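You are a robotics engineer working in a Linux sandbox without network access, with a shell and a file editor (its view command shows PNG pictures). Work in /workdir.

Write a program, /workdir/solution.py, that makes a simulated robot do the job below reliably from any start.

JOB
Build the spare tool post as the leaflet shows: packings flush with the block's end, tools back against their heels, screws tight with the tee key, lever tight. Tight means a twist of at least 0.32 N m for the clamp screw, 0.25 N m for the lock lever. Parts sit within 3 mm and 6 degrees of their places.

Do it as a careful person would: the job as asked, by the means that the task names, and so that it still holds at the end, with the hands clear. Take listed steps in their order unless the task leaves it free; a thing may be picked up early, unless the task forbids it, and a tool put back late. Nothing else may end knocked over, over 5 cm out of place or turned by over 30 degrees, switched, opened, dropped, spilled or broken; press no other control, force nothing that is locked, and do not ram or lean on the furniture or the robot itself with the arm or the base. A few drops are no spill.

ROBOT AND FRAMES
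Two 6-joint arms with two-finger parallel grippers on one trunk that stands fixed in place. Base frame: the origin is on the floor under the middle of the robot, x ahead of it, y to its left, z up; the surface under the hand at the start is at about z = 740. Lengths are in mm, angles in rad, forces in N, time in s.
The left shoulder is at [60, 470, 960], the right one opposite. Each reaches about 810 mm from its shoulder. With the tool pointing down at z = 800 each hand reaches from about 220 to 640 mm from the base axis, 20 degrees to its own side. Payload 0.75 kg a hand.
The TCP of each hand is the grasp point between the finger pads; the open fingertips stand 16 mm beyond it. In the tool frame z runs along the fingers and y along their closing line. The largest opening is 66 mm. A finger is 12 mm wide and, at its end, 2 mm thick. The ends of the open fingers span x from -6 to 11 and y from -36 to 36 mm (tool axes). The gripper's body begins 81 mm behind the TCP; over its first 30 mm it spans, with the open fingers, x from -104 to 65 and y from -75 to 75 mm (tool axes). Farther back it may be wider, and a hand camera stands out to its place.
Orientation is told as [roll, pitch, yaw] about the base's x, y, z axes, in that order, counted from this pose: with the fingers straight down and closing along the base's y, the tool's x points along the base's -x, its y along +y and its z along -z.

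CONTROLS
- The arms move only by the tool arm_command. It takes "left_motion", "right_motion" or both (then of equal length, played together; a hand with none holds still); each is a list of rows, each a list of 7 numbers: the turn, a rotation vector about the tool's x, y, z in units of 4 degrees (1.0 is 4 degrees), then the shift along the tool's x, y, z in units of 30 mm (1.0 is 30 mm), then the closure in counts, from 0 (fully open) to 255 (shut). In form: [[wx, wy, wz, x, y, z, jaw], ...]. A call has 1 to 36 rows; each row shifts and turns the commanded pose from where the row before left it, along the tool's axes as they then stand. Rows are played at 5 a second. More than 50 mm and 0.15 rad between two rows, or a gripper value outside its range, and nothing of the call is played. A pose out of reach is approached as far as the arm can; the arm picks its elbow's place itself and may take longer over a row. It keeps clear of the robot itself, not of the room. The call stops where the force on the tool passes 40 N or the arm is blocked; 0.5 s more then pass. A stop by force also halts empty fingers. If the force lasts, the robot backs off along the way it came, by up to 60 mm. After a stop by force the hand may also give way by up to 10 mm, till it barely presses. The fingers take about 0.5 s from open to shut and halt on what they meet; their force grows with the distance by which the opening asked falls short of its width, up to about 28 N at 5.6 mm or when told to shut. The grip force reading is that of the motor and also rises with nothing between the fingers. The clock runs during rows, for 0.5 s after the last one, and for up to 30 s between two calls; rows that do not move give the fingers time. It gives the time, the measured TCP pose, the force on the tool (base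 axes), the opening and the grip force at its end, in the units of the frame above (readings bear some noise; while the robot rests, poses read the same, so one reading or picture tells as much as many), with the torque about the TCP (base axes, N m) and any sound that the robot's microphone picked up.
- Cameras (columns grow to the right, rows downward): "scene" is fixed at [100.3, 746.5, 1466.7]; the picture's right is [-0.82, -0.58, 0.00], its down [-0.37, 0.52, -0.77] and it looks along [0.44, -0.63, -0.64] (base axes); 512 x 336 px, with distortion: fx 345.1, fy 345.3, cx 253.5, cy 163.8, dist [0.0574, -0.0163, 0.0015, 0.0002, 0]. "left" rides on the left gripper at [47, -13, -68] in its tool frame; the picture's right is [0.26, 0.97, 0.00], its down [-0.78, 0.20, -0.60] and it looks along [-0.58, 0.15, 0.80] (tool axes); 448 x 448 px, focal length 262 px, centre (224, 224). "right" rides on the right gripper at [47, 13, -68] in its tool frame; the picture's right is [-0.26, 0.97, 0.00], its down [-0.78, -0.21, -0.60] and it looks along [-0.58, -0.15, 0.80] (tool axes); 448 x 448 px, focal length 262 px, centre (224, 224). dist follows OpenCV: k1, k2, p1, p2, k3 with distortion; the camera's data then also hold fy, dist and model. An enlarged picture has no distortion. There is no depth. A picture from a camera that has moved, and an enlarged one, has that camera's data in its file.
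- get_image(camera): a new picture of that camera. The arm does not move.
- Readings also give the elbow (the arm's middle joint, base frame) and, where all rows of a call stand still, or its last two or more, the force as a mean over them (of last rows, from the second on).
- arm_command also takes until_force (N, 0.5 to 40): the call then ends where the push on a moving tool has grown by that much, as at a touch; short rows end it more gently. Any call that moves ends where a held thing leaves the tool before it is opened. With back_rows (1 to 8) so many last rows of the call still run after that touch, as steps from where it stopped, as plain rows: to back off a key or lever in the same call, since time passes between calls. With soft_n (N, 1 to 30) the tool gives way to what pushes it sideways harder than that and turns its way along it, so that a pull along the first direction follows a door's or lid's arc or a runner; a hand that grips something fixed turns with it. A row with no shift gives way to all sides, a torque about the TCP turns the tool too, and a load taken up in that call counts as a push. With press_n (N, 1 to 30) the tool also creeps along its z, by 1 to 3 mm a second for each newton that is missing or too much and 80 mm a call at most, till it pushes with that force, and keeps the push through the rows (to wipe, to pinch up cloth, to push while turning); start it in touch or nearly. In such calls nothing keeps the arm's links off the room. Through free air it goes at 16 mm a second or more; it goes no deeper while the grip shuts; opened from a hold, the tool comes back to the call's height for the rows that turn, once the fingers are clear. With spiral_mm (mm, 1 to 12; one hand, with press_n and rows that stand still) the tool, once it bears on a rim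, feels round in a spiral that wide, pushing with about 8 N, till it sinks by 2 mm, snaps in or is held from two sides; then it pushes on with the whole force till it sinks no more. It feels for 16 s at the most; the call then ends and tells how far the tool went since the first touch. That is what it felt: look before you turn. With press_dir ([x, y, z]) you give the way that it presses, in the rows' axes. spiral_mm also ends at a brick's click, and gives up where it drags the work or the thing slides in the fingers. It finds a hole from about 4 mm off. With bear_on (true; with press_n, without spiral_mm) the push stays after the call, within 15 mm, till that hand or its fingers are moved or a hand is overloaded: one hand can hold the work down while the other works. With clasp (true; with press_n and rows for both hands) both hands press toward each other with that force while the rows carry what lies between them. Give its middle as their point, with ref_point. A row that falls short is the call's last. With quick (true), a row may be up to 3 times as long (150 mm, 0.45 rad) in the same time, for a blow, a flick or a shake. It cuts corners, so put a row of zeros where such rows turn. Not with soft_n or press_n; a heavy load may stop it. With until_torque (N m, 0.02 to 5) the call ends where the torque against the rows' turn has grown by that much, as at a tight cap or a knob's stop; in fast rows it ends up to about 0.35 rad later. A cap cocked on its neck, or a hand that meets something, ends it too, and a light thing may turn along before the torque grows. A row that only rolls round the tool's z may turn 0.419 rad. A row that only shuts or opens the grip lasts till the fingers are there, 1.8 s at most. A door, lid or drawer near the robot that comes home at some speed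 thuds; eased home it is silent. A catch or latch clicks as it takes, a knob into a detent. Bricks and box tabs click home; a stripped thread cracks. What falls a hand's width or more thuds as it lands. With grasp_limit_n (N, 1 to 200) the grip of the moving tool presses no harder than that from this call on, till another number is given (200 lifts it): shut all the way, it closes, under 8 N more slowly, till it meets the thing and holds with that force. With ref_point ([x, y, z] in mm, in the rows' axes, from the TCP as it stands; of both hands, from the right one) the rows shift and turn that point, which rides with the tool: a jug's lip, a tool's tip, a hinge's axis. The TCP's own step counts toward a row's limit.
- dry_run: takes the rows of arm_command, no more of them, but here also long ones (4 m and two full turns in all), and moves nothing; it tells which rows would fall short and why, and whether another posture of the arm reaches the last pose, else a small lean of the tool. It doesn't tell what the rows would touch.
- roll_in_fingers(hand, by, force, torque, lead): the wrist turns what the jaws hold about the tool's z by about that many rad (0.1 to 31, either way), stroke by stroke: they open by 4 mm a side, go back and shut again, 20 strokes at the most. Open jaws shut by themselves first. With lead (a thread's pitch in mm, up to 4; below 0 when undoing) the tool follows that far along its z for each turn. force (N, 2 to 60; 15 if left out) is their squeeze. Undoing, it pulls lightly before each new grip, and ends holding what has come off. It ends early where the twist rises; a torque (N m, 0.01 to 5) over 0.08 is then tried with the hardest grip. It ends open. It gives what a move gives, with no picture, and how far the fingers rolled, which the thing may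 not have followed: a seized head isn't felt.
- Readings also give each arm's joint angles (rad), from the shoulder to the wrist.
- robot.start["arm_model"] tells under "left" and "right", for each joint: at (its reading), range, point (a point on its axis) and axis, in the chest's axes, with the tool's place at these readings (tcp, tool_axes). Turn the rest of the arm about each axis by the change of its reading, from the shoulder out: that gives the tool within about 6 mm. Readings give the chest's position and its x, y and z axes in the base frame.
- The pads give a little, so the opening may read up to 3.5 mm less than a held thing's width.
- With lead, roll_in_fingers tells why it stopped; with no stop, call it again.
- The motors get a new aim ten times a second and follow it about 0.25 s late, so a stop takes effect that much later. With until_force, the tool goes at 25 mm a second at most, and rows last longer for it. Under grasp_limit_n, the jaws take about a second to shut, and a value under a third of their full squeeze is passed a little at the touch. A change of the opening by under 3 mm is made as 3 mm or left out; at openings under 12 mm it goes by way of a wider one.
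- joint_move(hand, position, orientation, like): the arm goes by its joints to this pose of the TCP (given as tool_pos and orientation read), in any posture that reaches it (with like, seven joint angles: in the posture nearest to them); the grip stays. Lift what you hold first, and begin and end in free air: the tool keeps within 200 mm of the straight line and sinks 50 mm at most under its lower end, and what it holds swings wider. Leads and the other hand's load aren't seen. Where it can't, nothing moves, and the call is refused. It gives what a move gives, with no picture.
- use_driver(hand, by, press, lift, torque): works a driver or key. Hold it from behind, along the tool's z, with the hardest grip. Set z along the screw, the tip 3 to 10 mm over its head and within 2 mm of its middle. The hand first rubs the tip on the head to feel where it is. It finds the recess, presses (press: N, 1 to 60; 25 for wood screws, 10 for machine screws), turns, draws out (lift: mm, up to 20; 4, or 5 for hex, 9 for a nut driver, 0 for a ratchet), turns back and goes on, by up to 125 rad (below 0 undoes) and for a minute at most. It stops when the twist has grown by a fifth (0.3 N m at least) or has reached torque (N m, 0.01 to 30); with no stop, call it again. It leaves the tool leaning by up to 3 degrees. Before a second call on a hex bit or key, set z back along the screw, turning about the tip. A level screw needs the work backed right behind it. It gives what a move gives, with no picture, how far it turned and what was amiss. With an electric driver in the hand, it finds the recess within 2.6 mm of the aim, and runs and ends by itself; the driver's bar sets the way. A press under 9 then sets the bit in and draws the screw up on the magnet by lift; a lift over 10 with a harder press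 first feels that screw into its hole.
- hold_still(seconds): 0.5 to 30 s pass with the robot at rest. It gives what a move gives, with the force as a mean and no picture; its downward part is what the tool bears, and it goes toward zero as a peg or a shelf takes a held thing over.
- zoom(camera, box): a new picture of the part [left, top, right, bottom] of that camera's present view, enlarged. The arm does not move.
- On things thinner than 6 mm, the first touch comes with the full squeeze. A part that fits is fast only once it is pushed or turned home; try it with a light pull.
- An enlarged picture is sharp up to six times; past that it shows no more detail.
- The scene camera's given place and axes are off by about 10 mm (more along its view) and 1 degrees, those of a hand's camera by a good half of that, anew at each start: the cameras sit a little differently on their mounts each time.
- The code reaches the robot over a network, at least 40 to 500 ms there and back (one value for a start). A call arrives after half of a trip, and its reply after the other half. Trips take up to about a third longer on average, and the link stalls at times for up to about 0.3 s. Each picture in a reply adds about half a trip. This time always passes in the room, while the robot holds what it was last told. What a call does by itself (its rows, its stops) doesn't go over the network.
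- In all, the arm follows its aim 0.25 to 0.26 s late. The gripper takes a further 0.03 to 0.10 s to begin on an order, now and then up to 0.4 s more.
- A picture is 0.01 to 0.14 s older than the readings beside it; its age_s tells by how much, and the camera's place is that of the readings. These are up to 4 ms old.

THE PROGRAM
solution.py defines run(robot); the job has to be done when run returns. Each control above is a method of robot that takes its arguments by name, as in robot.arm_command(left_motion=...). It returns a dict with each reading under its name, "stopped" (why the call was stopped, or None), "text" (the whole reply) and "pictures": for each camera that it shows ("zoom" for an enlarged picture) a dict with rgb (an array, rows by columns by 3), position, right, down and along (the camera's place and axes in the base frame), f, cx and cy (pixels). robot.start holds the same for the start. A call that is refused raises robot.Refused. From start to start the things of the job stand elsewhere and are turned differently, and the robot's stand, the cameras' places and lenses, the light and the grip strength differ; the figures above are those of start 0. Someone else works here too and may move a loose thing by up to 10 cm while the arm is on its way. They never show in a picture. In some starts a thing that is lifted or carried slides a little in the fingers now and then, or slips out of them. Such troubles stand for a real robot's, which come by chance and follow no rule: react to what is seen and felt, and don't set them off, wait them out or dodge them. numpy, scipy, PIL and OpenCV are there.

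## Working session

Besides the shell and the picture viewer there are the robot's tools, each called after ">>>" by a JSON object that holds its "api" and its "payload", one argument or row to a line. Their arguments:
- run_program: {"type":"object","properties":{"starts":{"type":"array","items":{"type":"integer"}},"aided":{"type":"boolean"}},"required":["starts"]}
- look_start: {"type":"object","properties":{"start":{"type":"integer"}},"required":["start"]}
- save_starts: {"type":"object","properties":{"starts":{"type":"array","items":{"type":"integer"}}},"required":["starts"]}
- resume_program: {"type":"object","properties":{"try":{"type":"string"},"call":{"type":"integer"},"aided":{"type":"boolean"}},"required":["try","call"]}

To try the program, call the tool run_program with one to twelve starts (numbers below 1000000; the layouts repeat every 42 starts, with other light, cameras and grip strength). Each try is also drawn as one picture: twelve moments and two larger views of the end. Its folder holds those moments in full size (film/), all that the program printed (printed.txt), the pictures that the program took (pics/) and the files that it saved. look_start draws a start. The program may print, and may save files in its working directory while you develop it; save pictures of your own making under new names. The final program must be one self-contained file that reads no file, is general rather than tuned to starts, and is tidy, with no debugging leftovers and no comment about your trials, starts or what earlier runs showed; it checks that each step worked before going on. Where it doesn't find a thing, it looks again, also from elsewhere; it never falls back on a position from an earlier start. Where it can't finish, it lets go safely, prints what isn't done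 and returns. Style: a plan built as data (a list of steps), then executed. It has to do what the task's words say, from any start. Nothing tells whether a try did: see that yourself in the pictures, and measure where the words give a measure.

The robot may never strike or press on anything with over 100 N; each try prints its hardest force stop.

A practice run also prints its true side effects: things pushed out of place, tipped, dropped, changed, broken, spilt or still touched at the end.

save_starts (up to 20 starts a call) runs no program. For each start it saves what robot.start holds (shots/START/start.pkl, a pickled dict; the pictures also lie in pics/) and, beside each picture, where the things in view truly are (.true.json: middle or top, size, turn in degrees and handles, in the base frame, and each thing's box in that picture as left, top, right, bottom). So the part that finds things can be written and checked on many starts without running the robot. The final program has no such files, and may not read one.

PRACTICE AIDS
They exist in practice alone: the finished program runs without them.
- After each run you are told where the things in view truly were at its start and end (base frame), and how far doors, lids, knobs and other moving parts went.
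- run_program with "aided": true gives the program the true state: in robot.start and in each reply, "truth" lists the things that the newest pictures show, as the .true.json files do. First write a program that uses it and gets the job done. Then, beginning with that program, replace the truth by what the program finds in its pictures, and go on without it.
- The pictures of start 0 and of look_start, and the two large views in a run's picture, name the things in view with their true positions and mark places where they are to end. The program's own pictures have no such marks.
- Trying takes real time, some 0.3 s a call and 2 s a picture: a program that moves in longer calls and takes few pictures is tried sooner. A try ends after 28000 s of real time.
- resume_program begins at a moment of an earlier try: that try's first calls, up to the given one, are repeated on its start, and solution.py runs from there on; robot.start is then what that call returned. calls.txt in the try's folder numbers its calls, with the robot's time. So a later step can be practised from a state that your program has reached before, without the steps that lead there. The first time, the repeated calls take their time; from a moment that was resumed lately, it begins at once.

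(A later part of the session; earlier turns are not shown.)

```bash
cd /workdir && ls | head -80; ls runs 2>/dev/null | tail -15; cat L; cat build.sh; cat exp/full.py; cat src/dev.py
```

```text
L
R
build.sh
exp
pics
runs
shots
solution.py
src
start0
tmp
063_start134
063_start136
063_start138
063_start140
063_start142
064_start126
064_start127
064_start129
064_start133
064_start134
064_start136
064_start138
064_start139
064_start140
064_start142
#!/bin/bash
# L runprefix [from_call [to_call]]
d=$(ls -d /workdir/runs/* | tail -1); [ -n "$1" ] && d=$(ls -d /workdir/runs/$1 /workdir/runs/$1_* 2>/dev/null | tail -1); echo $d
python - "$d/log.txt" "${2:-0}" "${3:-999999}" <<'PY'
import sys,re,os
a,b=int(sys.argv[2]),int(sys.argv[3]);n=0;tb=[]
for l in open(sys.argv[1]):
    l=re.sub(r'np.float64\(([-0-9.e]*)\)',r'\1',l.rstrip());m=re.match(r'\s*(\d+)\s+\d+s',l)
    if m: n=int(m[1])
    if not a<=n<=b: continue
    if not m:
        f=re.search(r'line \d+, in (\S+)',l)
        if f and f[1] not in('g','_f','attempt'): tb.append(f[1])
        if re.match(r'\S*(Trouble|Stop|Slip|Error|Refused)\S*:',l): print('   TB',','.join(tb),l.replace('<run_path>.','')[:110]);tb=[]
        continue
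    if ' gauge [[' in l and not os.environ.get('A') or '== kept' in l or 'TROUBLE Traceback' in l: continue
    l=re.sub(r'\s+',' ',l).replace('[ ','[').replace(' ]',']').replace('; the commanded pose is now the measured one','').replace(' (the readings are from after the stop)','')
    print(l[:int(os.environ.get('W',170))])
PY
#!/bin/bash
cd /workdir
if [ "$1" = final ]; then cat src/[0-9]_*.py > solution.py; else cat src/[0-9]_*.py src/dev.py "$@" > solution.py; fi
python -c "import ast;ast.parse(open('solution.py').read())" && wc -l solution.py
def experiment(robot):
    D.cap=5200
    execute(Cell(robot), PLAN)

import pickle,time,sys,os,traceback
np.set_printoptions(precision=2,suppress=True,linewidth=200)
class Dev: pass
D=Dev();D.views=[];D.tag='';D.calls=0;D.truth={};D.moves=[];D.t0=time.time();D.clock=0
D.cap=1e9
class Cap(BaseException): pass
class Spy:
    Refused=None
    def __init__(s,r): s.r=r;s.start=r.start;s.Refused=r.Refused
    def __getattr__(s,n):
        f=getattr(s.r,n)
        def g(**k):
            D.calls+=1;r=f(**k);D.last=r;D.clock=r.get('clock',D.clock)
            if D.clock>D.cap: raise Cap()
            if r.get('stopped'): say('   !!',n,r['stopped'])
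            if 'sound' in r.get('text','').lower() or 'heard' in r.get('text','').lower(): say('   SOUND',[l for l in r['text'].split('\n') if 'sound' in l.lower() or 'heard' in l.lower()])
            return r
        return g
def spool(b):
    with open('views.bin','ab') as f: k=f.tell();f.write(b.tobytes())
    return k,len(b)
_view=Arm.view
def _v(self,*a,**k):
    v=_view(self,*a,**k);v.log=dict(at=spool(cv2.imencode('.png',v.rgb)[1]),f=v.f,c=v.centre+.5,camera=v.camera.copy(),tag=D.tag,call=D.calls,side=self.side,q=self.q.copy(),pose=self.pose,opening=self.opening,truth=D.last.get('truth'),fits=[],lens=self.lens.copy());D.views.append(v.log);return v
Arm.view=_v
_refine=refine
def kind_of(sh): return next((k for k,v in SHAPES.items() if v is sh),None)
def refine(shape,start,prior,views,*a,**k):
    f=_refine(shape,start,prior,views,*a,**k)
    for v in views:
        if hasattr(v,'log'): v.log['fits'].append((kind_of(shape),f.pose,f.score,f.points,start,v.camera.copy()))
    return f
def P(T): return f"[{T[0,3]:.1f} {T[1,3]:.1f} {T[2,3]:.1f} | "+' '.join(f'{a:.1f}' for a in Rotation.from_matrix(T[:3,:3]).as_euler('xyz',degrees=True))+']'
def G(A,B): g=gap(A,B);return f"(rot {g[:3]/DEG} mm {g[3:]})"
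D.out=None
def say(*a):
    if D.out is None: D.out=open('log.txt','w')
    print(f'{D.calls:4d} {D.clock:5.0f}s',*a,file=D.out,flush=True)
def dump():
    pickle.dump(D.views,open('log.pkl','wb'));pickle.dump(D.moves,open('moves.pkl','wb'));say('real',round(time.time()-D.t0),'cpu',round(time.process_time()))
def state_of(c):
    T=c.things;ix=lambda t:None if t is None else T.index(t)
    return dict(things=[dict(t.__dict__) for t in T],arms=[{**{k:v for k,v in a.__dict__.items() if k not in('robot','reply','held','twin')},'held':ix(a.held)} for a in c.arms],extra={k:v for k,v in c.__dict__.items() if k not in('robot','arms','slide','things','sightings','watch','fitted')},fitted={k:ix(v) for k,v in c.fitted.items()})
def keep(c,name):
    pickle.dump(dict(state_of(c),call=D.calls),open(f'state_{name}.pkl','wb'));say('== kept',name)
def restore(robot,s):
    c=Cell.__new__(Cell);c.robot=robot;c.things=[Thing(**t) for t in s['things']];c.slide=c.things[0];c.sightings=[];c.arms=[];c.__dict__.update(s['extra']);c.fitted={k:c.things[v] for k,v in s.get("fitted",{}).items()};c.__dict__.setdefault("sockets",{});c.__dict__.setdefault("fallen",set())
    if getattr(c,'margins',None) is None and getattr(c,'table',None) is not None:
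        h=ConvexHull(c.table[:,:2]).equations;c.margins=30-(c.table[:,:2]@h[:,:2].T+h[:,2]).max(1)
    for a in s['arms']:
        A=Arm.__new__(Arm);A.jolted=False;A.way_out=None;A.__dict__.update(a);A.robot=robot;A.fallen=c.fallen;A.rows=[];A.held=None if a['held'] is None else c.things[a['held']];c.arms.append(A)
    c.arms[0].twin,c.arms[1].twin=c.arms[::-1]
    D.calls=s['call'];return c
def run(robot):
    robot=Spy(robot)
    try: experiment(robot)
    except Exception: say(traceback.format_exc())
    except Cap: say('CAP',traceback.format_exc());print('capped')
    dump()

_follow=Arm.follow
def _f(self,path,*a,**k):
    q0=self.q.copy();lead=self.lead.copy();band=self.band.copy()
    try: _follow(self,path,*a,**k)
    finally: D.moves.append(dict(side=self.side,tag=D.tag,call=D.calls,q0=q0,path=np.array(path),q=self.q.copy(),lead=lead,band=band,cmd=inverse(self.side,self.command),W=np.r_[self.reply[self.side+'_ft_torque'],self.reply[self.side+'_contact_force']]))
Arm.follow=_f

def traced(name,info=None):
    f=globals()[name]
    def g(*a,**k):
        old=D.tag;D.tag=name
        try: r=f(*a,**k)
        finally: D.tag=old
        if info: say(' ',name,info(r,*a))
        return r
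    globals()[name]=g
traced('take',lambda a,c,s,i,g:f"{s.thing.kind} {a.side} skew {s.skew/DEG:.0f} moved {G(s.thing.pose,s.choice(i,g))} opening {a.opening} of {a.width} tilt {180-lean(a.pose)/DEG:.0f} score {D.views[-1]['fits'][-1][2]:.2f}")
traced('set_down',lambda r,c,a,T:P(T));traced('gauge',lambda r,c,a,t,*b:[[(f[0],round(f[2],2),f[3]) for f in v['fits']] for v in D.views[-2:]])
_insp=Cell.inspect
def _i(s,t):
    old=D.tag;D.tag='inspect';p=t.pose;r=_insp(s,t);D.tag=old;say('  inspect',t.kind,r,P(t.pose),G(t.pose,p));return r
Cell.inspect=_i
def resume(robot,run,name):
    s=pickle.load(open(f'/workdir/runs/{run}/state_{name}.pkl','rb'))
    old='fitted' in s['things'][0]
    if old: s['things'][0]['mounted']=s['things'][0].pop('fitted')
    c=restore(robot,s)
    if old:
        c.things+=[Thing(k,T) for k,T in pickle.load(open(f'/workdir/tmp/found{run.split("start")[1]}.pkl','rb'))]
        c.table=c.slide.pose[:3,3]+np.array([(x,y,-53.6) for x in range(-200,300,12) for y in range(-590,550,12)])
    for a in c.arms: a.reply=robot.start
    return c
def shots(c,arm,pt,r,tag):
    D.tag=tag
    return [c.view(a,pt+r*np.r_[np.eye(3),-np.eye(3)],1.0) for a in (arm,arm.twin)]
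def tr(name,near,r=14):
    T=[t for v in D.views[-2:] for t in (v['truth'] or []) if name in t['name'] and length(np.subtract(t['centre'][:2],near[:2]))<r and t['centre'][2]>795]
    return (T[-1]['centre'],T[-1]['yaw'],T[-1]['tilt']) if T else None
def FT(a): return a.reply[a.side+'_contact_force'],a.reply[a.side+'_ft_torque']
def ktr(near=None):
    T=[t for t in D.views[-1]['truth'] or [] if 'tee key' in t['name'] or ('clamp' in t['name'] and t['centre'][2]>800 and (near is None or length(np.subtract(t['centre'][:2],near[:2]))<8)) or 'slotted' in t['name']]
    return ' '.join(f"{t['name'][-5:]}{[int(v) for v in t['centre']]}y{t['yaw']:.0f}t{t['tilt']}" for t in T)
def parts():
    T=D.views[-1]['truth'] or [];b=[t for t in T if 'tool block' in t['name']]
    if not b: return None
    b=b[0];B=at(*b['centre'])@rz((wrap((b['yaw']-90)*DEG,np.pi)));row=[]
    for n in ('packing','lathe tool'):
        for t in sorted([t for t in T if n in t['name'] and 'rest' not in t['name'] and length(np.subtract(t['centre'],b['centre']))<45],key=lambda t:-t['centre'][1]):
            row.append(apply(inv(B),t['centre'])[:2].round(1).tolist())
    return b['yaw'],b['tilt'],row
```

```bash
cd /workdir && cat src/6_cell.py src/8_handle.py
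```

```text
# ---------------------------------------------------------------- the work cell

SURVEY_SPOTS = [(-160, 420), (0, 430), (150, 380), (130, 170), (-10, 220), (-160, 220), (-150, 30)]


@dataclass(eq=False)
class Thing:
    kind: str
    pose: np.ndarray
    mounted: bool = False
    in_hand: np.ndarray = field(default_factory=lambda: np.eye(4))

    @property
    def shape(self):
        return SHAPES[self.kind]

    @property
    def middle(self):
        return apply(self.pose, self.shape.middle)


class Cell:
    """The two arms, and what is known of the things round them."""

    def __init__(self, robot):
        self.fallen = set()
        self.arms = left, right = [Arm(robot, side, self.fallen) for side in SIDES]
        left.twin, right.twin = right, left
        self.slide, self.table, self.margins, self.key_yaw = None, None, None, None
        self.things, self.sightings = [], []
        self.fitted, self.sockets = {}, {}

    @property
    def block(self):
        return self.all('block')[0]

    def move(self, thing, T):
        """Notes a thing's new pose.  What is fitted into the block goes with the block."""
        if thing.kind == 'block':
            for part in self.fitted.values():
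                if part.kind != 'lever':
                    part.pose = T @ inv(thing.pose) @ part.pose
        thing.pose = T

    def unfit(self, thing):
        thing.mounted, self.fitted = False, {place: t for place, t in self.fitted.items() if t is not thing}

    def on_stud(self, thing):
        return length((thing.pose - self.slide.pose)[:2, 3]) < 10

    def standing(self, *but):
        """All the things that are in no hand."""
        return [t for t in self.things if t not in but and all(t is not arm.held for arm in self.arms)]

    def obstacles(self, *but):
        return np.concatenate([apply(t.pose, t.shape.skin[0]) for t in self.standing(*but)] + [np.zeros((1, 3))])

    def view(self, arm, points=None, margin=1.25):
        view, other = arm.view(points, margin), arm.twin
        view.hands = view.blockers + [(gripper_shape(round(other.opening)), other.pose)]
        return self.aimed(view, None)

    def aimed(self, view, thing):
        """The view, with whatever is mounted or held as blockers of the sight on this thing."""
        view.blockers = view.hands + [(t.shape, t.pose) for t in self.standing(thing) if t.mounted]
        view.blockers += [(a.held.shape, a.pose @ a.held.in_hand) for a in self.arms if a.held not in (None, thing)]
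        return view

    # ---- moving about

    def home(self, arm):
        return pose(tool_axes(0.15 * SIDES[arm.side]), shoulder(arm.side) + [300, 50 * SIDES[arm.side], 60])

    def apart(self, arm, q):
        """The gap between the hands and forearms, with this arm at the joint angles q."""
        mine, theirs = arm.balls(q), arm.twin.balls(arm.twin.q)
        return (length(mine[:, None, :3] - theirs[:, :3]) - mine[:, 3:] - theirs[:, 3]).min()

    def free_way(self, arm, goal):
        """Joint readings from here to the goal, over whatever stands in between; None if there are none."""
        points, opening, other = self.obstacles(), max(arm.opening, OPEN * (1 - arm.jaw / 255)), arm.twin
        if other.held:
            points = np.concatenate([points, apply(other.pose, gripper_shape(round(other.opening)).skin[0]),
                                     apply(other.pose @ other.held.in_hand, other.held.shape.skin[0])])

        def gap_at(q):
            T = arm.true_pose(q)
            return min(arm.clearance(T, opening, points), trunk_gap(T))

        first, last = (gap_at(q) - 2 for q in (arm.q, goal))
        for wanted, rise in itertools.product((22, 12, 6), (0, 40, 80, 130, 190, 260)):
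            floor = min(forward(arm.side, q)[2, 3] for q in (arm.q, goal))
            tops = [q - np.eye(6)[1] * max(0, floor + rise - forward(arm.side, q)[2, 3]) / abs(leverage(arm.side, q)[1])
                    for q in (arm.q, goal)]
            way = joint_line(arm.side, arm.q, *tops, goal)
            if all(gap_at(q) > min(wanted, first + 2 * k, last + 2 * (len(way) - 1 - k)) for k, q in enumerate(way)):
                return way

    def open_jaw(self, arm, opening):
        """Sets an empty hand's opening for its next move, after drawing back to where there is room for it."""
        points = self.obstacles()
        back = next((b for b in range(0, 80, 20) if room(gripper_shape(round(opening)), arm.pose @ at(z=-b), points) > 8), 80)
        if back:
            arm.glide(arm.pose @ at(z=-back), step=10)
        arm.set_jaw(opening)

    def travel(self, arm, T, opening=OPEN, right_of_way=True):
        """Goes to a pose through free air; with the right of way, the other arm makes room if it has to."""
        if not arm.held:
            self.open_jaw(arm, opening)
        if arm.jolted:
            arm.resync()
        for retreats_left in reversed(range(3)):
            for back in (0, 30, 60):
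                if way := self.free_way(arm, arm.joints(T @ at(z=-back))):
                    way += [arm.joints(T @ at(z=-b)) for b in range(back - 15, -1, -15)]
                    if right_of_way:
                        self.make_room(arm, way)
                    return arm.arrive(way)
            retreat = at(z=30) @ arm.pose if arm.held else arm.pose @ at(z=-35)
            before, after = (arm.clearance(U, arm.opening, self.obstacles()) for U in (arm.pose, retreat))
            if not retreats_left or arm.leeway(retreat) < -0.03 or after < min(before, 8):
                raise Trouble(f'the {arm.side} arm has no free way')
            arm.glide(retreat, step=10)

    def make_room(self, arm, way):
        """Sends the other arm home if this way leads too close to it."""
        other, gaps = arm.twin, [self.apart(arm, q) for q in way]
        close = gaps[-1] < 20 or min(gaps) < min(20, self.apart(arm, arm.q) - 3)
        if close and length(gap(other.pose, self.home(other))[3:]) > 30:
            self.travel(other, self.home(other), right_of_way=False)

    # ---- calibration

    def find_fingers(self, arm):
        """Measures where the camera sits from the fingers in its pictures."""
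        arm.wake(pose(tool_axes(0.2 * SIDES[arm.side], 0.9), shoulder(arm.side) + [370, 110 * SIDES[arm.side], 140]))
        for aside in ([0], (-10, 0, 10), (-14, -5, 5, 14)):
            view = arm.view()
            view.camera, view.blockers, outline = arm.lens, [], finger_outline(arm.opening)
            shifts = [at(*arm.lens[:3, :3] @ shift) for shift in itertools.product(aside, aside, range(-21, 22, 3))]
            starts = [view.slid(outline, view.slid(outline, T, 60), 20) for T in shifts]
            fit = max((refine(outline, T, belief(0.5, 5), [view], pivot=arm.lens[:3, 3]) for T in starts),
                      key=lambda f: f.score)
            if fit.score > 0.68:
                arm.lens = inv(fit.pose) @ arm.lens
                return
            arm.glide(arm.pose @ ry(-0.25))
        raise Trouble(f'the {arm.side} camera does not show its fingers')

    def find_slide(self, arm):
        """Looks for the green plate of the slide and returns the picture's best fit."""
        for x, y in ((480, 0), (480, 130), (480, -130), (600, 0), (380, 0)):
            T = arm.looking(np.array([x, y, TABLE]), 370, arm.azimuth((x, y)) / 2, 0.15)
            if arm.leeway(T) < 0:
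                continue
            self.travel(arm, T)
            view, shape, fits = arm.view(), SHAPES['slide'], []
            for dx, dy in itertools.product((-70, 70), (-80, 20, 120)):
                start = view.slid(shape, at(x + dx, y + dy, TABLE + SLIDE_HEIGHT), 60, level=True)
                start = view.slid(shape, start, 16, level=True)
                fits.append(refine(shape, start, belief(4, 20), [view]))
            fit = max(fits, key=lambda f: f.score * min(f.points, 100))
            if fit.score > 0.55 and fit.points > 60:
                return view, fit
        raise Trouble('the slide is not found')

    def note_slide(self, view, fit):
        """Adds a sighting of the slide, and solves for its place and the errors of both arms."""
        spread = np.linalg.inv(fit.information + belief(20, 100)) + np.linalg.inv(belief(0.05, 0.25))
        weight = np.linalg.cholesky(np.linalg.inv(spread)).T
        self.sightings.append((view.arm, view.q, view.arm.lens @ inv(view.camera) @ fit.pose, weight))
        spreads = np.array([1.5 * DEG] * 6 + [0.3 * DEG] * 2 + [0.25 * DEG] * 3 + [1.0] * 3)

        def residuals(x):
            errors = dict(zip(self.arms, x[4:].reshape(2, -1) * spreads))
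            slide = at(x[0], x[1], TABLE + SLIDE_HEIGHT + x[2]) @ rz(x[3] * DEG)
            seen = [w @ gap(arm.true_pose(q, errors[arm]) @ T, slide) for arm, q, T, w in self.sightings]
            return np.concatenate(seen + [[x[2] / 0.3, x[3] / 10], x[4:]])

        x = np.concatenate([fit.pose[:2, 3], [0, 0]] + [arm.errors / spreads for arm in self.arms])
        x = least_squares(residuals, x, loss='soft_l1', f_scale=2.0, max_nfev=12).x
        for arm, errors in zip(self.arms, x[4:].reshape(2, -1) * spreads):
            arm.errors = errors
        if self.slide is None:
            self.slide = Thing('slide', np.eye(4), mounted=True)
            self.things.append(self.slide)
        self.slide.pose = at(x[0], x[1], TABLE + SLIDE_HEIGHT + x[2]) @ rz(x[3] * DEG)

    def calibrate(self, arm):
        self.note_slide(*self.find_slide(arm))
        shape, centre = self.slide.shape, apply(self.slide.pose, (0, -20, 15))
        for swing, tilt, roll, distance in ((0, 10, 0, 270), (-35, 15, 0, 260), (0, 0, -50, 270), (0, 0, 50, 270),
                                            (40, 15, 0, 260), (25, 35, 0, 230), (0, 45, 0, 300), (-25, 35, 0, 230),
                                            (0, 20, 0, 210)):
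            poses = [arm.looking(centre, distance, arm.azimuth(centre) + swing * DEG, (tilt + more) * DEG, roll * DEG)
                     for more in (0, 10, 20)]
            poses = [T for T in poses if arm.leeway(T) > 0.05 and T[2, 3] > TABLE + 150]
            if poses:
                self.travel(arm, poses[0])
                view = self.aimed(self.view(arm, apply(self.slide.pose, shape.corners), 1.1), self.slide)
                start = view.slid(shape, self.slide.pose, 40)
                fit = refine(shape, start, belief(2, 8), [view])
                if fit.score > 0.5:
                    self.note_slide(view, fit)
        if sum(sighting[0] is arm for sighting in self.sightings) < 4:
            raise Trouble(f'the {arm.side} arm could not be calibrated')
        self.travel(arm, self.home(arm))

    # ---- finding things

    def look_from_above(self, arm, spot, distance, swing=0.0, least_tilt=0):
        """Brings the camera over a spot, as steeply as the arm and the things round it allow."""
        for farther, tilt in itertools.product((0, 50, 100), range(least_tilt, 70, 10)):
            T = arm.looking(spot, distance + farther, arm.azimuth(spot) + swing, tilt * DEG, pixel=(0, -0.42))
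            if arm.leeway(T) > 0.05 and arm.clearance(T, OPEN, self.obstacles()) > 20:
                self.travel(arm, T)
                return True
        return False

    def survey(self, shift=(0, 0), swing=0.0):
        """Pictures the whole table and finds all the loose things anew."""
        stud, views = self.slide.pose[:3, 3], []
        for arm in self.arms:
            for x, y in np.add(SURVEY_SPOTS, shift):
                if self.look_from_above(arm, stud + [x, -y * SIDES[arm.side], -SLIDE_HEIGHT], 310, swing):
                    views.append(self.view(arm))
            self.travel(arm, self.home(arm))
        chart = Chart(views, stud[:2] + [-260, -620], stud[:2] + [450, 620], self.fallen)
        margins = CELL * cv2.distanceTransform(np.pad(chart.table, 1), cv2.DIST_L2, 3)[1:-1, 1:-1]
        self.table, self.margins = chart.places[margins > 30][::40], margins[margins > 30][::40]
        self.things = [t for t in self.things if t.mounted or t not in self.standing()]
        for kind in LIES:
            for _ in range(COUNTS.get(kind, 1) + 3):
                if len(self.all(kind)) == COUNTS.get(kind, 1) or (found := chart.pick_out(kind))[0] < 0.95:
                    break
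                thing = Thing(kind, found[1])
                real = found[0] > 1.5 or kind == 'leaflet' or self.inspect(thing)
                chart.strike(kind, thing.pose if real else found[1], real)
                if real:
                    self.things.append(thing)

    def nearest_arm(self, point):
        """The arm that is nearest to a point, by preference one with an empty hand."""
        return min(self.arms, key=lambda arm: length(point - shoulder(arm.side)) + 300 * bool(arm.held))

    def all(self, kind):
        return [t for t in self.things if t.kind == kind]

    def inspect(self, thing):
        """Looks closely from two sides; tells whether the thing is there or close by, and corrects its pose."""
        T, reach = thing.pose, thing.shape.radius + 14
        for swings in ((-0.6, 0.6, 0), (0.9, 0.2, -0.3), (-0.9, -0.2, 0.3)):
            centre, views = apply(T, thing.shape.middle), []
            nearest, least_tilt = self.nearest_arm(centre), 15 * (thing.kind == 'packing')
            for arm in nearest, nearest.twin:
                for swing in swings:
                    if len(views) < 2 and self.look_from_above(arm, centre, 150 + 1.3 * reach, swing, least_tilt):
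                        views.append(self.view(arm, centre + reach * circle(8), 1.0))
                if views:
                    break
            else:
                return False
            chart = Chart(views, centre[:2] - reach - 10, centre[:2] + reach + 10, self.fallen)
            for other in self.all(thing.kind):
                if other is not thing:
                    chart.strike(other.kind, other.pose)
            looks, T = chart.confirm(thing.kind, T)
            say('   look', thing.kind, round(looks, 2), P(T))
            if looks < 0.75 or looks > 1.12 and length(apply(T, thing.shape.middle) - centre) < 14:
                break
        thing.pose = T if looks > 1 else thing.pose
        return looks > 1


def room(shape, T, points, floor=True):
    """The gap that a shape at T leaves to the table and to the points."""
    corners = apply(T, shape.corners)
    near = ((points > corners.min(0) - 25) & (points < corners.max(0) + 25)).all(1)
    return shape.distance(apply(inv(T), points[near])).min(initial=min(25, corners[:, 2].min() - TABLE) if floor else 25)


def joint_line(side, *corners):
    """Joint angles on straight lines between the corners, in steps that make a row."""
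    way = []
    for a, b in zip(corners, corners[1:]):
        speed = jacobian(side, (a + b) / 2) @ (b - a)
        n = int(np.ceil(max(length(speed[3:]) / 28, length(speed[:3]) / 0.11, abs(b - a).max() / 0.13)))
        way += [a + (b - a) * k / n for k in range(1, n + 1)]
    return way or [corners[-1]]
< truncated lines 292-474 >
...e:
            links, to_go = np.array([self.costs, self.costs.T]), [lasts]
            for _ in range(3):
                to_go.append(np.minimum(lasts, (links + to_go[-1][::-1, None]).min(2)))
            if (totals := firsts + to_go.pop()).min() == np.inf:
                raise Unreachable(f'the hands cannot pass the {self.kind}')
            (a, g), passes = (first := np.unravel_index(totals.argmin(), totals.shape)), []
            while to_go and (sums := links[a, g] + to_go.pop()[1 - a]).min() < lasts[a, g]:
                taken = sums.argmin()
                passes.append((self.place(*(g, taken)[::1 - 2 * a]), taken))
                a, g = 1 - a, taken
            if all(T is not None for T, _ in passes):
                return first, passes


def plan_relay(cell, thing, firsts, lasts):
    """How to get from a first to a last hold on a thing, by costs for each arm and grasp; as in Relay.chain."""
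    if (totals := firsts + lasts).min() < firsts.min() + lasts.min() + 9:
        return np.unravel_index(totals.argmin(), totals.shape), []
    return Relay(cell, thing).chain(firsts, lasts)


def hand_over(cell, giver, T, g):
    """Passes the held thing, at the pose T, to the other hand."""
    taker, thing = giver.twin, giver.held
    cell.travel(giver, T @ inv(thing.in_hand))
    close_on(cell, taker, thing, giver.pose @ thing.in_hand, g)
    let_go(giver, 70)
    taker.check_hold()
    return taker


def watch(cell, arm, points):
    """Brings the other hand's camera to where it sees these points, across this hand's line of sight."""
    other, centre, options = arm.twin, points.mean(0), []
    sight = unit((centre - (arm.pose @ arm.lens)[:3, 3])[:2])
    blockers = [(gripper_shape(round(arm.opening)), arm.pose)] + [(t.shape, t.pose) for t in cell.things if t.mounted]
    near = max(230, length(centre - shoulder(other.side)) - 540)
    poses = [other.looking(centre, distance, other.azimuth(centre) + swing * DEG, tilt * DEG, pixel=(0, -0.36))
             for distance, swing, tilt in itertools.product((near, near + 60), range(-75, 76, 15), (25, 40, 55))]
    for k, T in enumerate([other.pose] + poses):
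        camera = T @ other.lens
        eye, (x, y, z) = camera[:3, 3], apply(inv(camera), centre)
        if other.leeway(T) > 0.03 and abs(x) < 0.3 * z and -0.55 * z < y < -0.2 * z and z < near + 70:
            hidden = np.any([shape.hides(apply(inv(U), eye), apply(inv(U), points)) for shape, U in blockers], 0).mean()
            ray = unit(centre - eye)
            cost = 3 * hidden + 1.5 * (unit(ray[:2]) @ sight) ** 2 + 2 * (ray[2] + 0.5) ** 2 + z / 500 - 0.3 * (k == 0)
            options.append((cost, k, T))
    for _, k, T in sorted(options):
        if k == 0 and other.jaw == 0:
            return
        if cell.apart(other, other.joints(T)) > 35 and room(gripper_shape(66), T, cell.obstacles()) > 20:
            cell.open_jaw(other, OPEN)
            way = cell.free_way(other, other.joints(T))
            if way and min(cell.apart(other, q) for q in way) > 15:
                return other.arrive(way)
    raise Unreachable('the other hand finds no place to watch from')


def anchor(cell, views, base):
    """Corrects each view's camera so that the base is seen where it is known to be."""
    for view in views:
        cell.aimed(view, base)
        start = base.pose if base.mounted else view.slid(base.shape, base.pose, 14 * view.scale(view.target))
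        fit = refine(base.shape, start, belief(0.3, 1.5), [view], (8, 5, 3, 2, 1.3, 1), view.target)
        if fit.score > 0.3 and fit.points > 15:
            view.camera = base.pose @ inv(fit.pose) @ view.camera


def remeasure(cell, views, thing, guesses=()):
    """Fits a mounted thing anew, from its last pose and from the guesses; tells whether it was seen clearly."""
    views = [cell.aimed(view, thing) for view in views]
    fits = [refine(thing.shape, T, belief((0.7, 0.7, 3), (2, 2, 1.5)), views, (10, 7, 5, 3, 2, 1.3, 1),
                   apply(T, thing.shape.middle)) for T in (thing.pose, *guesses)]
    fits = [fit for fit in fits if fit.score > 0.4 and shows_colours(views, thing.shape, fit.pose)]
    if fits:
        cell.move(thing, max(fits, key=lambda f: f.score).pose)
    return bool(fits)


def gauge(cell, arm, thing, base, guesses=()):
    """Measures a thing against its base with both cameras, and returns their views."""
    held = thing is arm.held
    skin = thing.shape.skin[0]
    points = apply(arm.pose @ thing.in_hand if held else thing.pose, skin[length(skin) < 70])
    watch(cell, arm, points[::len(points) // 24])
    ground = cell.slide if base.mounted else base
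    around = apply(ground.pose, 36 * circle(8) if base.mounted else base.shape.corners)
    points = np.concatenate([points, around, *[apply(T, thing.shape.corners) for T in guesses]])
    views = [cell.view(a, points, 1.1) for a in cell.arms]
    for view in views:
        view.target = points.mean(0)
    anchor(cell, views, ground)
    if base is not ground and remeasure(cell, views, base):
        anchor(cell, views, base)
    if held:
        find_in_hand(arm, [cell.aimed(view, thing) for view in views])
    elif not remeasure(cell, views, thing, guesses):
        raise Missing(f'the {thing.kind} is not seen in its place')
    return views


def examine(cell, thing, base, guesses=()):
    """Brings both cameras to a thing on the post and measures it.  If it is gone, it no longer counts as fitted."""
    arm = cell.nearest_arm(thing.middle + 5 * (thing.middle - cell.slide.pose[:3, 3]) * Y)
    for swing in (0, 0.5, -0.5):
        if cell.look_from_above(arm, thing.middle, 200, swing, 30):
            with contextlib.suppress(Missing):
                return gauge(cell, arm, thing, base, guesses)
    cell.unfit(thing)
    raise Missing(f'the {thing.kind} is not on the post')


def bring(arm, T, tip=(0, 0, 0), **tolerances):
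    """Moves the held thing to a pose through free air, taking most care of its point tip."""
    goal = T @ inv(arm.held.in_hand)
    if arm.leeway(goal) < -0.08:
        raise Trouble(f'the {arm.held.kind} sits too askew in the fingers')
    if length(gap(goal, arm.pose) * [50, 50, 50, 1, 1, 1]) > 5:
        arm.glide(goal, step=8)
    arm.settle(goal, apply(arm.held.in_hand, tip), **tolerances)


def shift(cell, thing, motion, riders=()):
    """Takes hold of a thing on the post and moves it a little, with whatever rides on it."""
    stance = Stance(cell, thing, thing.pose, [motion], turns(1), riders=riders)
    a, g = stance.best(np.where(stance.widths < 10 * len(riders), np.inf, 0))
    arm = cell.arms[a]
    close_on(cell, arm, thing, thing.pose, g)
    arm.glide(motion @ arm.pose, step=2, free=False)
    let_go(arm)
    return arm


def feel_in(arm, T):
    """Presses the held thing toward a pose, in growing circles; tells whether it has sunk there."""
    for offsets in ([0 * X], *[radius * circle(12) for radius in (1.3, 2.6, 4, 5.5)]):
        arm.glide(*[at(*offset) @ T @ inv(arm.held.in_hand) for offset in offsets], step=3, free=False)
        say('   entry', gap(T, arm.pose @ arm.held.in_hand)[3:], FT(arm)[0])
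        if (arm.pose @ arm.held.in_hand)[2, 3] < T[2, 3] + 7:
            return True
    return False


def line_up(cell, arm, base, aim, slack):
    """Brings the held thing to the pose aim(), by what the cameras show."""
    for _ in range(4):
        gauge(cell, arm, arm.held, base)
        off = gap(aim(), arm.held.pose)
        bring(arm, aim(), height=0.8)
        say('   lined', arm.held.kind, off[:3] / DEG, off[3:], 'left', gap(aim(), arm.pose @ arm.held.in_hand)[3:])
        if (abs(off) < np.multiply(slack, [DEG] * 3 + [1] * 3)).all():
            return


def thread_on(cell, thing, base, seat, hovers):
    """Lowers a part over the stud onto its seat, lining it up at each of the hovering heights."""
    arm, seat = fetch(cell, thing, lambda t: [Stance(cell, t, seat, [at(z=h) for h in (hovers[-1] / 2, *hovers)])])
    thing, seat[:2, 3] = arm.held, base.pose[:2, 3]
    cell.travel(arm, at(z=hovers[0] + 6) @ seat @ inv(thing.in_hand))
    for hover, below in zip(hovers, [*hovers[1:], 0]):
        for _ in range(3):
            line_up(cell, arm, cell.slide, lambda: at(z=hover) @ seat, (3, 3, 3, 3, 3, 20))
            if feel_in(arm, at(z=hover - 15) @ seat):
                break
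        else:
            raise Trouble(f'the {thing.kind} does not go on')
        arm.glide(at(z=below + 2 * (below > 0)) @ seat @ inv(thing.in_hand), step=6, free=False)
    gauge(cell, arm, thing, cell.slide)
    say('   seated', G(thing.pose, seat), FT(arm)[0])
    if thing.pose[2, 3] > seat[2, 3] + 4:
        wiggle = [at(z=-4) @ seat @ rz(turn * DEG) @ inv(thing.in_hand) for turn in (0, 5, -5, 10, -10, 0)]
        arm.glide(*wiggle, step=3, turn=0.04, free=False)
    let_go(arm)
    gauge(cell, arm, thing, cell.slide, [seat])
    say('   released', G(thing.pose, seat), tr(thing.kind, thing.middle))
    return thing


def easiest(cell, thing, ways, opening, margin=2.0):
    """Of several ways, each a list of tool poses, the one that an arm takes most easily; and that arm."""
    points = cell.obstacles(thing)
    costs = [(float(strain(arm, way)), a, k) for a, arm in enumerate(cell.arms) for k, way in enumerate(ways)]
    for cost, a, k in sorted(costs):
        if cost < np.inf and all(room(gripper_shape(opening), T, points) > margin for T in ways[k]):
            return cell.arms[a], k
    raise Unreachable(f'no hand can get at the {thing.kind}')


def place_in_slot(cell, kind, slot):
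    """Where a packing belongs, or a tool against the heel of its packing: x is toward the tool's tip, y outward."""
    place = cell.block.pose @ PACKING_PLACES[slot]
    if kind == 'packing':
        return place
    return place @ at(apply(inv(place), cell.fitted['packing', slot].pose[:3, 3])[0]) @ ON_PACKING


def swung_out(cell, kind, slot):
    """The poses of a part that has swung out of its slot, about either corner of the block's web."""
    web = cell.block.pose @ turns(2)[slot]
    return [about(apply(web, (-26 * way, 14.5, 0)), rz(way * angle * DEG)) @ cell.fitted[kind, slot].pose
            for way in (1, -1) for angle in (6, 12, 19)]


def slide_in(cell, kind, slot, entry, end, lift):
    """Brings a packing or a tool into its slot from the side.  It enters, and ends, so far ahead of its place."""
    def seat(x, y, z):
        return place_in_slot(cell, kind, slot) @ at(x, y, z)

    def mouth():
        """Where a tool enters with the most room for itself and the fingers, between the heel and the block."""
        points, hand = cell.obstacles(), gripper_shape(round(arm.width))
        return entry if kind == 'packing' else max(np.arange(2, 7, 0.5), key=lambda x: min(
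            x, *[room(hand, seat(x, y, lift) @ inv(thing.in_hand), points) for y in (1, 5, 9, 13)]))

    outward = [at(y=y * (1, -1)[slot]) for y in (13, 26)]
    arm, _ = fetch(cell, locate(cell, kind), lambda t: [Stance(cell, t, seat(entry, 0, lift), outward)])
    thing = arm.held
    cell.travel(arm, seat(entry, 28, lift + 3) @ inv(thing.in_hand))
    for _ in range(3):
        line_up(cell, arm, cell.block, lambda: seat(mouth(), 17, lift), (3, 1.2, 2, 3, 20, 2))
        ahead = mouth()
        for y in (14.5, 11, 7.5, 4, 1):
            bring(arm, seat(ahead, y, lift), height=0.6, tries=3, free=False)
            say('      step', ahead, y, G(arm.pose @ thing.in_hand, seat(ahead, y, lift)))
            if length(gap(arm.pose @ thing.in_hand, seat(ahead, y, lift))[3:]) > 2.5:
                break
        views = gauge(cell, arm, thing, cell.block)
        if kind == 'tool' and not (remeasure(cell, views, cell.fitted['packing', slot], swung_out(cell, 'packing', slot))
                                   and abs(misplacement(cell, 'packing', slot)[2]) < 5 * DEG):
            break
        say('   inside', G(thing.pose, seat(ahead, 1, lift)))
        if length(gap(seat(ahead, 1, lift), thing.pose)[3:]) < 4:
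            bring(arm, seat(end, 0.2, lift / 2), tries=3, free=False)
            arm.glide(seat(end, 0.2, -0.7) @ inv(thing.in_hand), step=2, free=False)
            thing.mounted, cell.fitted[kind, slot] = True, thing
            return let_go(arm)
        arm.glide(at(y=(1, -1)[slot] * 12) @ arm.pose, step=3, free=False)
    raise Trouble(f'the {kind} does not go into its slot')


def push_flush(cell, packing, short):
    """Pushes a packing on with one fingertip until the other one meets the block's end."""
    ways = [[cell.block.pose @ at(-26 - back, -15, 12.4) @ tool_axes(0, tilt * DEG) @ at(2.1, 0, -16)
             for back in (short + 12, short + 4, 3)] for tilt in range(35, 70, 5)]
    arm, k = easiest(cell, packing, ways, 14)
    cell.travel(arm, ways[k][0], 14)
    before = cell.block.pose
    gauge(cell, arm, packing, cell.block)
    _, near, end = cell.block.pose @ inv(before) @ ways[k]
    arm.glide(near, step=5)
    arm.settle(near, height=0.6)
    arm.glide(at(4) @ end, step=2.5, free=False)
    arm.glide(at(-20, 0, 15) @ end, free=False)
    return arm


def misplacement(cell, kind, slot):
    """How far a part lies ahead of its place in a slot, how far outward and how it is turned; and the worst of these."""
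    turn, ahead, outward = gap(inv(place_in_slot(cell, kind, slot)) @ cell.fitted[kind, slot].pose, np.eye(4))[2:5]
    ahead = max(ahead, 0) if kind == 'tool' else ahead
    say('   off', kind, slot, np.array([ahead, outward, turn / DEG]), parts())
    return ahead, outward, turn, max(abs(ahead), 0.75 * abs(outward), abs(turn) / (2.3 * DEG))


def set_right(cell, slot, slack):
    """Measures the packing and the tool in a slot, and moves them until they are in their places."""
    things = [cell.fitted[kind, slot] for kind in ('tool', 'packing') if (kind, slot) in cell.fitted]
    views = examine(cell, things[0], cell.block, swung_out(cell, things[0].kind, slot))
    for _ in range(5):
        if len(things) > 1 and not remeasure(cell, views, things[1]):
            examine(cell, things[1], cell.block, swung_out(cell, 'packing', slot))
        thing = next((t for t in things if misplacement(cell, t.kind, slot)[3] > slack), None)
        if thing is None:
            return
        (ahead, outward, turn, worst), place = misplacement(cell, thing.kind, slot), place_in_slot(cell, thing.kind, slot)
        try:
            if slot == 1 and ahead > slack and len(things) == 1:
                arm = push_flush(cell, thing, ahead)
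            else:
                arm = shift(cell, thing, place @ inv(place @ at(ahead, outward) @ rz(turn)), things[:things.index(thing)])
        except Unreachable:
            if worst < 2.9:
                return
            raise
        place = place_in_slot(cell, things[0].kind, slot)
        views = gauge(cell, arm, things[0], cell.block, [place @ at(x * np.sign(ahead)) for x in np.arange(0, abs(ahead), 3)])
        slack += 0.3
    raise Trouble('the parts in the slot do not come to their places')
```

```bash
cd /workdir && sed -n 1,185p src/8_handle.py
```

```text
# ---------------------------------------------------------------- taking, gauging and putting

def close_on(cell, arm, thing, T, g, skew=0.0):
    """Shuts the fingers on a thing that is at T, with its grasp g."""
    G, width = (column[g] for column in grasps(thing.kind)[:2])
    opening = opening_for(width, skew)
    cell.travel(arm, skewed(T @ G, skew) @ at(z=-LOOK), max(WIDE, opening), thing is not arm.twin.held)
    view = cell.aimed(cell.view(arm, apply(T, thing.shape.corners), 1.4), thing)
    fits = [refine(thing.shape, start, belief((0.7, 0.7, 3), (2, 2, 1)), [view], pivot=apply(start, thing.shape.middle))
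            for start in (T, view.slid(thing.shape, T, 4 * view.scale(T[:3, 3]), level=True))]
    fit = max(fits, key=lambda f: f.score + view.overlap(thing.shape, f.pose))
    if fit.score < 0.3:
        raise Trouble(f'the {thing.kind} is not where it was')
    thing.pose, tool = fit.pose, skewed(fit.pose @ G, skew)
    arm.grip(opening)
    for back in (7, 0):
        arm.glide(tool @ at(z=-back), step=8)
        arm.settle(tool @ at(z=-back), sideways=1.2, height=1.0)
    arm.grip(0, grasp_limit_n=200)
    if skew:
        arm.grip(0)
    arm.held, arm.grasp, arm.width, thing.in_hand = thing, g, width, inv(G)
    arm.check_hold()


def draw_near(cell, arm, distance):
    """Drags the held thing over the table, so much nearer to the shoulder."""
    points, toward = cell.obstacles(), arm.azimuth(arm.pose[:3, 3]) + np.pi
    ends = [at(*apply(rz(toward + aside), distance / np.cos(aside) * X)) @ arm.pose
            for aside in np.array([0, 25, -25, 50, -50]) * DEG]
    end = max(ends, key=lambda end: min(2, *[arm.clearance(at(z=4) @ T, arm.opening, points) for T in between(arm.pose, end)]))
    arm.glide(end, step=6, free=False)


def take(cell, stance, a, g):
    """Lifts a thing out of its stance, and off the stud if it is on it."""
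    arm, thing = cell.arms[a], stance.thing
    close_on(cell, arm, thing, stance.choice(a, g), g, stance.skew)
    if not cell.on_stud(thing) and (distance := overreach(arm, thing.kind, arm.pose)):
        draw_near(cell, arm, distance)
    threaded = cell.slide.pose[2, 3] + STUD_TOP - apply(thing.pose, thing.shape.corners)[:, 2].min()
    arm.way_out = at(z=max(45, cell.on_stud(thing) * (threaded + 10))) @ arm.pose
    arm.glide(arm.way_out, step=8, free=False)
    arm.check_hold()
    return arm


def let_go(arm, back=LOOK):
    if arm.held is not arm.twin.held:
        arm.held.pose = arm.pose @ arm.held.in_hand
    arm.held = None
    T = arm.pose
    arm.queue(arm.aim(arm.q, 0))
    arm.grip(opening_for(arm.width))
    arm.glide(T @ at(z=-back), step=8, free=False)


def find_in_hand(arm, views):
    """Measures how the held thing sits between the fingers, where it may have turned or slid."""
    thing, best = arm.held, None
    arm.check_hold()
    for turn, slide in ((at(), 0), (at(), 5), (ry(0.2), 0), (ry(-0.2), 0), (at(), 10), (ry(0.4), 0), (ry(-0.4), 0),
                        (rz(0.2), 0), (rz(-0.2), 0)):
        start = at(z=-slide) @ arm.pose @ about(TIP, turn) @ thing.in_hand
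        prior = belief((2, 6, 2), (3, 1.5, 3), arm.pose)
        fit = refine(thing.shape, start, prior, views, (10, 7, 5, 3, 2, 1.3, 1), apply(arm.pose, TIP))
        best = fit if best is None or fit.score > best.score + 0.08 else best
        if best.score > 0.6:
            break
    if best.score < 0.25:
        raise Trouble(f'the {thing.kind} is not seen in the fingers')
    thing.pose, thing.in_hand = best.pose, inv(arm.pose) @ best.pose


def set_down(cell, arm, T):
    thing = arm.held
    cell.travel(arm, at(z=30) @ T @ inv(thing.in_hand))
    find_in_hand(arm, [cell.aimed(cell.view(arm, apply(arm.pose @ thing.in_hand, thing.shape.corners), 1.5), thing)])
    for height in (6, -1):
        arm.glide(at(z=height) @ T @ inv(thing.in_hand), step=6, free=height > 0)
    let_go(arm)
    thing.pose = T


def move_aside(cell, thing):
    """Sets a loose thing down on a free part of the table."""
    start, a, g, end = plan_transfer(cell, thing, [Stance(cell, thing, T) for T in resting_poses(cell, thing)])
    set_down(cell, take(cell, start, a, g), end.choice(a, g))


def covering(cell, thing):
    """A loose part that lies on this thing, or None."""
    for other in cell.standing(thing):
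        if other.kind in PINCHES and not other.mounted and other.middle[2] > thing.middle[2] + 2:
            if room(thing.shape, thing.pose, apply(other.pose, other.shape.skin[0]), floor=False) < 2.5:
                return other


def is_there(cell, thing):
    """Looks closely at a loose thing, on the table or on the post, and corrects its pose."""
    if thing.middle[2] < cell.slide.pose[2, 3] or length((thing.middle - cell.slide.pose[:3, 3])[:2]) > 80:
        return cell.inspect(thing)
    fallen = [pose(thing.pose, apply(cell.slide.pose, z * Z)) for z in range(0, 97, 6) if cell.on_stud(thing)]
    with contextlib.suppress(Missing):
        examine(cell, thing, cell.slide, fallen)
        return True
    return False


def locate(cell, kind):
    """A loose thing of this kind, freshly looked at."""
    for shift, swing in (((0, 0), 0.0), ((40, -50), 0.5), ((-20, 50), -0.5), (None, None)):
        loose = [t for t in cell.all(kind) if not t.mounted]
        thing = min(loose, key=lambda t: length(t.middle - cell.slide.middle) / 100 - t.middle[2], default=None)
        if thing and is_there(cell, thing):
            return thing
        if shift:
            cell.survey(shift, swing)
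            cell.fallen.add(kind)
    raise Trouble(f'no {kind} is found')


def fetch(cell, thing, goals):
    """Gets a thing into a hand so that it can go to one of its goals; returns the arm and the pose to go to."""
    if (other := covering(cell, thing)) and cell.inspect(other):
        move_aside(cell, other)
        thing = locate(cell, thing.kind)
    for _ in range(5):
        start, a, g, end = plan_transfer(cell, thing, stances := goals(thing))
        arm = take(cell, start, a, g)
        if end in stances:
            return arm, end.choice(a, g)
        set_down(cell, arm, end.choice(a, g))
        if not cell.inspect(thing):
            break
    raise Trouble(f'the {thing.kind} could not be taken the right way round')


def meeting_places(cell, thing):
    """Poses in free air at which the hands may pass a thing, with their costs."""
    tilts, points = (0, 45, -45, 90, -90) if thing.kind in cell.fallen else [0], cell.obstacles(thing)
    places = [at(x, y, z) @ turn @ rx(tilt * DEG) for x in (410, 480) for y in range(-210, 211, 70) for z in (840, 920)
              for turn in turns(24) for tilt in tilts]
    places = np.array([T for T in places if room(thing.shape, T, points) > 20])
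    return places, 2 * (length(places[:, :2, 3] - cell.slide.middle[:2]) < 130) + (places[:, 2, 3] - TABLE) / 200


def hands_fit(kind, *pair):
    """Tells whether, with these two grasps, each hand can come and go while the other one holds the thing."""
    G, widths, _ = grasps(kind)
    skins = [apply(G[g], gripper_shape(round(widths[g] + SPARE)).skin[0]) for g in pair]
    return all(room(gripper_shape(WIDE if back == LOOK else round(widths[g] + 2 * SPARE)), G[g] @ at(z=-back), skin, False) > 7
               for back in (0, 20, LOOK) for g, skin in zip(pair, skins[::-1]))


class Relay:
    """The ways to pass a thing from hand to hand: costs by the grasps of the left and of the right hand."""

    def __init__(self, cell, thing):
        self.kind, self.points, G = thing.kind, cell.obstacles(thing), grasps(thing.kind)[0]
        self.places, costs = meeting_places(cell, thing)
        self.ease = np.float32([[strain(arm, [self.places @ H, self.places @ H @ at(z=-70)]) + costs / 2 for H in G]
                                for arm in cell.arms])
        self.costs = np.array([(row[fine] + self.ease[1][:, fine]).min(1, initial=np.inf) + 4
                               for row, fine in zip(self.ease[0], self.ease[0] < np.inf)])
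        for point, least in ((TIP, 25), (-100 * Z, 125)):
            spots = (G @ at(*point))[:, :3, 3]
            self.costs[length(spots[:, None] - spots) < least] = np.inf

    def place(self, left, right):
        """The best free place to meet with these grasps.  If there is none, they are ruled out."""
        totals, holds = self.ease[0, left] + self.ease[1, right], grasps(self.kind)[0][[left, right]]
        for T in self.places[totals.argsort()[:hands_fit(self.kind, left, right) * min(12, (totals < np.inf).sum())]]:
            if all(room(gripper_shape(WIDE), T @ H, self.points) > 20 for H in holds):
                return T
        self.costs[left, right] = np.inf

    def chain(self, firsts, lasts):
        """The cheapest first arm and grasp; then, for each hand-over, its place and the taker's grasp."""
        while True:
            links, to_go = np.array([self.costs, self.costs.T]), [lasts]
            for _ in range(3):
                to_go.append(np.minimum(lasts, (links + to_go[-1][::-1, None]).min(2)))
```

```bash
cd /workdir && grep -n "crank\|!!" runs/064_start142/log.txt | cut -c1-170 | tail -60; grep -h "cranked\|!!" runs/064_*/log.txt | cut -c1-170
```

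```text
397:1227  2966s       crank 1840 [ 0.9  -0.85 -0.1 ]
398:1228  2968s       crank 1860 [ 0.01 -0.65 -1.12]
399:1229  2970s       crank 1880 [-1.   -0.55 -2.73]
400:1230  2972s       crank 1900 [-2.99 -0.75 -2.04]
401:1231  2973s       crank 1920 [-1.45  1.   -1.88]
402:1232  2975s       crank 1940 [ 0.52 -0.99 -0.17]
403:1233  2977s       crank 1960 [-0.52  0.49  0.4 ]
404:1234  2979s       crank 1980 [-0.94 -0.98 -0.69]
405:1235  2980s       crank 2000 [ 0.81  0.32 -0.2 ]
406:1236  2982s       crank 2020 [ 1.73  0.7  -0.22]
407:1237  2984s       crank 2040 [ 0.22  2.81 -0.71]
408:1238  2986s       crank 2060 [ 0.39  0.94 -0.95]
409:1239  2987s       crank 2080 [ 0.87  1.24 -1.2 ]
410:1240  2989s       crank 2100 [ 0.39  0.06 -2.38]
411:1241  2991s       crank 2120 [ 2.17 -1.33 -0.87]
412:1242  2993s       crank 2140 [2.71 0.41 0.57]
413:1243  2994s       crank 2160 [5.19 1.13 0.08]
414:1244  2996s       crank 2180 [ 4.31 -2.48 -0.63]
415:1245  2998s    !! arm_command stopped in row 4 (left hand): the force on the tool passed its limit at 40 N (the readings are from after the stop); the commanded pose 
424:    crank(cell, lever, (left + 0.4) / LEVER_PITCH)
426:  File "solution.py", line 2366, in crank
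440:1259  3033s       crank 40 [-0.67 -5.78 -1.78]
441:1260  3034s    !! arm_command stopped in row 4 (left hand): the force on the tool passed its limit at 40 N (the readings are from after the stop); the commanded pose 
450:    crank(cell, lever, (left + 0.4) / LEVER_PITCH)
452:  File "solution.py", line 2366, in crank
 191   434s    !! arm_command stopped in row 32 (left hand): the held thing left the tool; the commanded pose is now the measured one
 587  1245s    !! arm_command stopped in row 6 (left hand): the held thing left the tool; the commanded pose is now the measured one
 671  1468s    !! arm_command stopped in row 9 (right hand): the held thing left the tool; the commanded pose is now the measured one
 770  1682s    !! arm_command stopped in row 6 (right hand): the held thing left the tool; the commanded pose is now the measured one
 783  1715s    !! arm_command stopped in row 6 (right hand): the held thing left the tool; the commanded pose is now the measured one
 802  1759s    !! arm_command stopped in row 7 (right hand): the held thing left the tool; the commanded pose is now the measured one
 808  1773s    !! arm_command stopped in row 6 (right hand): the held thing left the tool; the commanded pose is now the measured one
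 898  1998s    !! arm_command stopped in row 10 (left hand): the held thing left the tool; the commanded pose is now the measured one
1291  2873s    !! arm_command stopped in row 3 (right hand): the held thing left the tool; the commanded pose is now the measured one
 184   501s    !! arm_command stopped in row 36 (right hand): the held thing left the tool; the commanded pose is now the measured one
1436  3159s    cranked [0.0 -0.4 84.1 | -0.1 1.8 -152.5] ([486.0, 118.0, 899.0], 116.0, 0)
 844  1972s    !! arm_command stopped in row 7 (right hand): the held thing left the tool; the commanded pose is now the measured one
 850  1987s    !! arm_command stopped in row 7 (right hand): the held thing left the tool; the commanded pose is now the measured one
1700  3953s    cranked [0.1 -1.2 82.9 | -0.1 0.1 33.3] ([532.0, -55.0, 899.0], -57.0, 0)
1311  3099s    cranked [0.5 -0.0 81.6 | -0.6 1.1 -71.2] ([469.0, 55.0, 899.0], -160.0, 0)
 634  1451s    !! arm_command stopped in row 8 (left hand): the held thing left the tool; the commanded pose is now the measured one
 640  1466s    !! arm_command stopped in row 8 (left hand): the held thing left the tool; the commanded pose is now the measured one
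1376  3269s    cranked [-0.2 -0.4 82.7 | 0.7 1.3 -11.7] ([486.0, 25.0, 899.0], -101.0, 0)
 583  1214s    !! arm_command stopped in row 8 (left hand): the held thing left the tool; the commanded pose is now the measured one
1615  3511s    cranked [-0.8 -0.0 84.8 | 0.3 -1.3 163.7] ([536.0, 40.0, 900.0], 67.0, 0)
1635  3549s    cranked [-0.4 -0.4 82.6 | -0.6 0.6 -60.4] ([573.0, 6.0, 899.0], -152.0, 0)
 682  1589s    !! arm_command stopped in row 8 (right hand): the held thing left the tool; the commanded pose is now the measured one
1315  3130s    cranked [0.2 -1.0 84.1 | -0.3 -0.2 -118.7] ([497.0, -43.0, 900.0], 152.0, 0)
1342  3190s    cranked [0.5 -0.4 83.2 | -0.0 0.9 -65.1] ([522.0, -43.0, 899.0], -152.0, 0)
1395  3036s    cranked [-0.5 0.2 83.9 | -1.1 0.5 -117.3] ([499.0, 56.0, 899.0], 154.0, 0)
1245  2998s    !! arm_command stopped in row 4 (left hand): the force on the tool passed its limit at 40 N (the readings are from after the stop); the commanded pose is n
1260  3034s    !! arm_command stopped in row 4 (left hand): the force on the tool passed its limit at 40 N (the readings are from after the stop); the commanded pose is n
```

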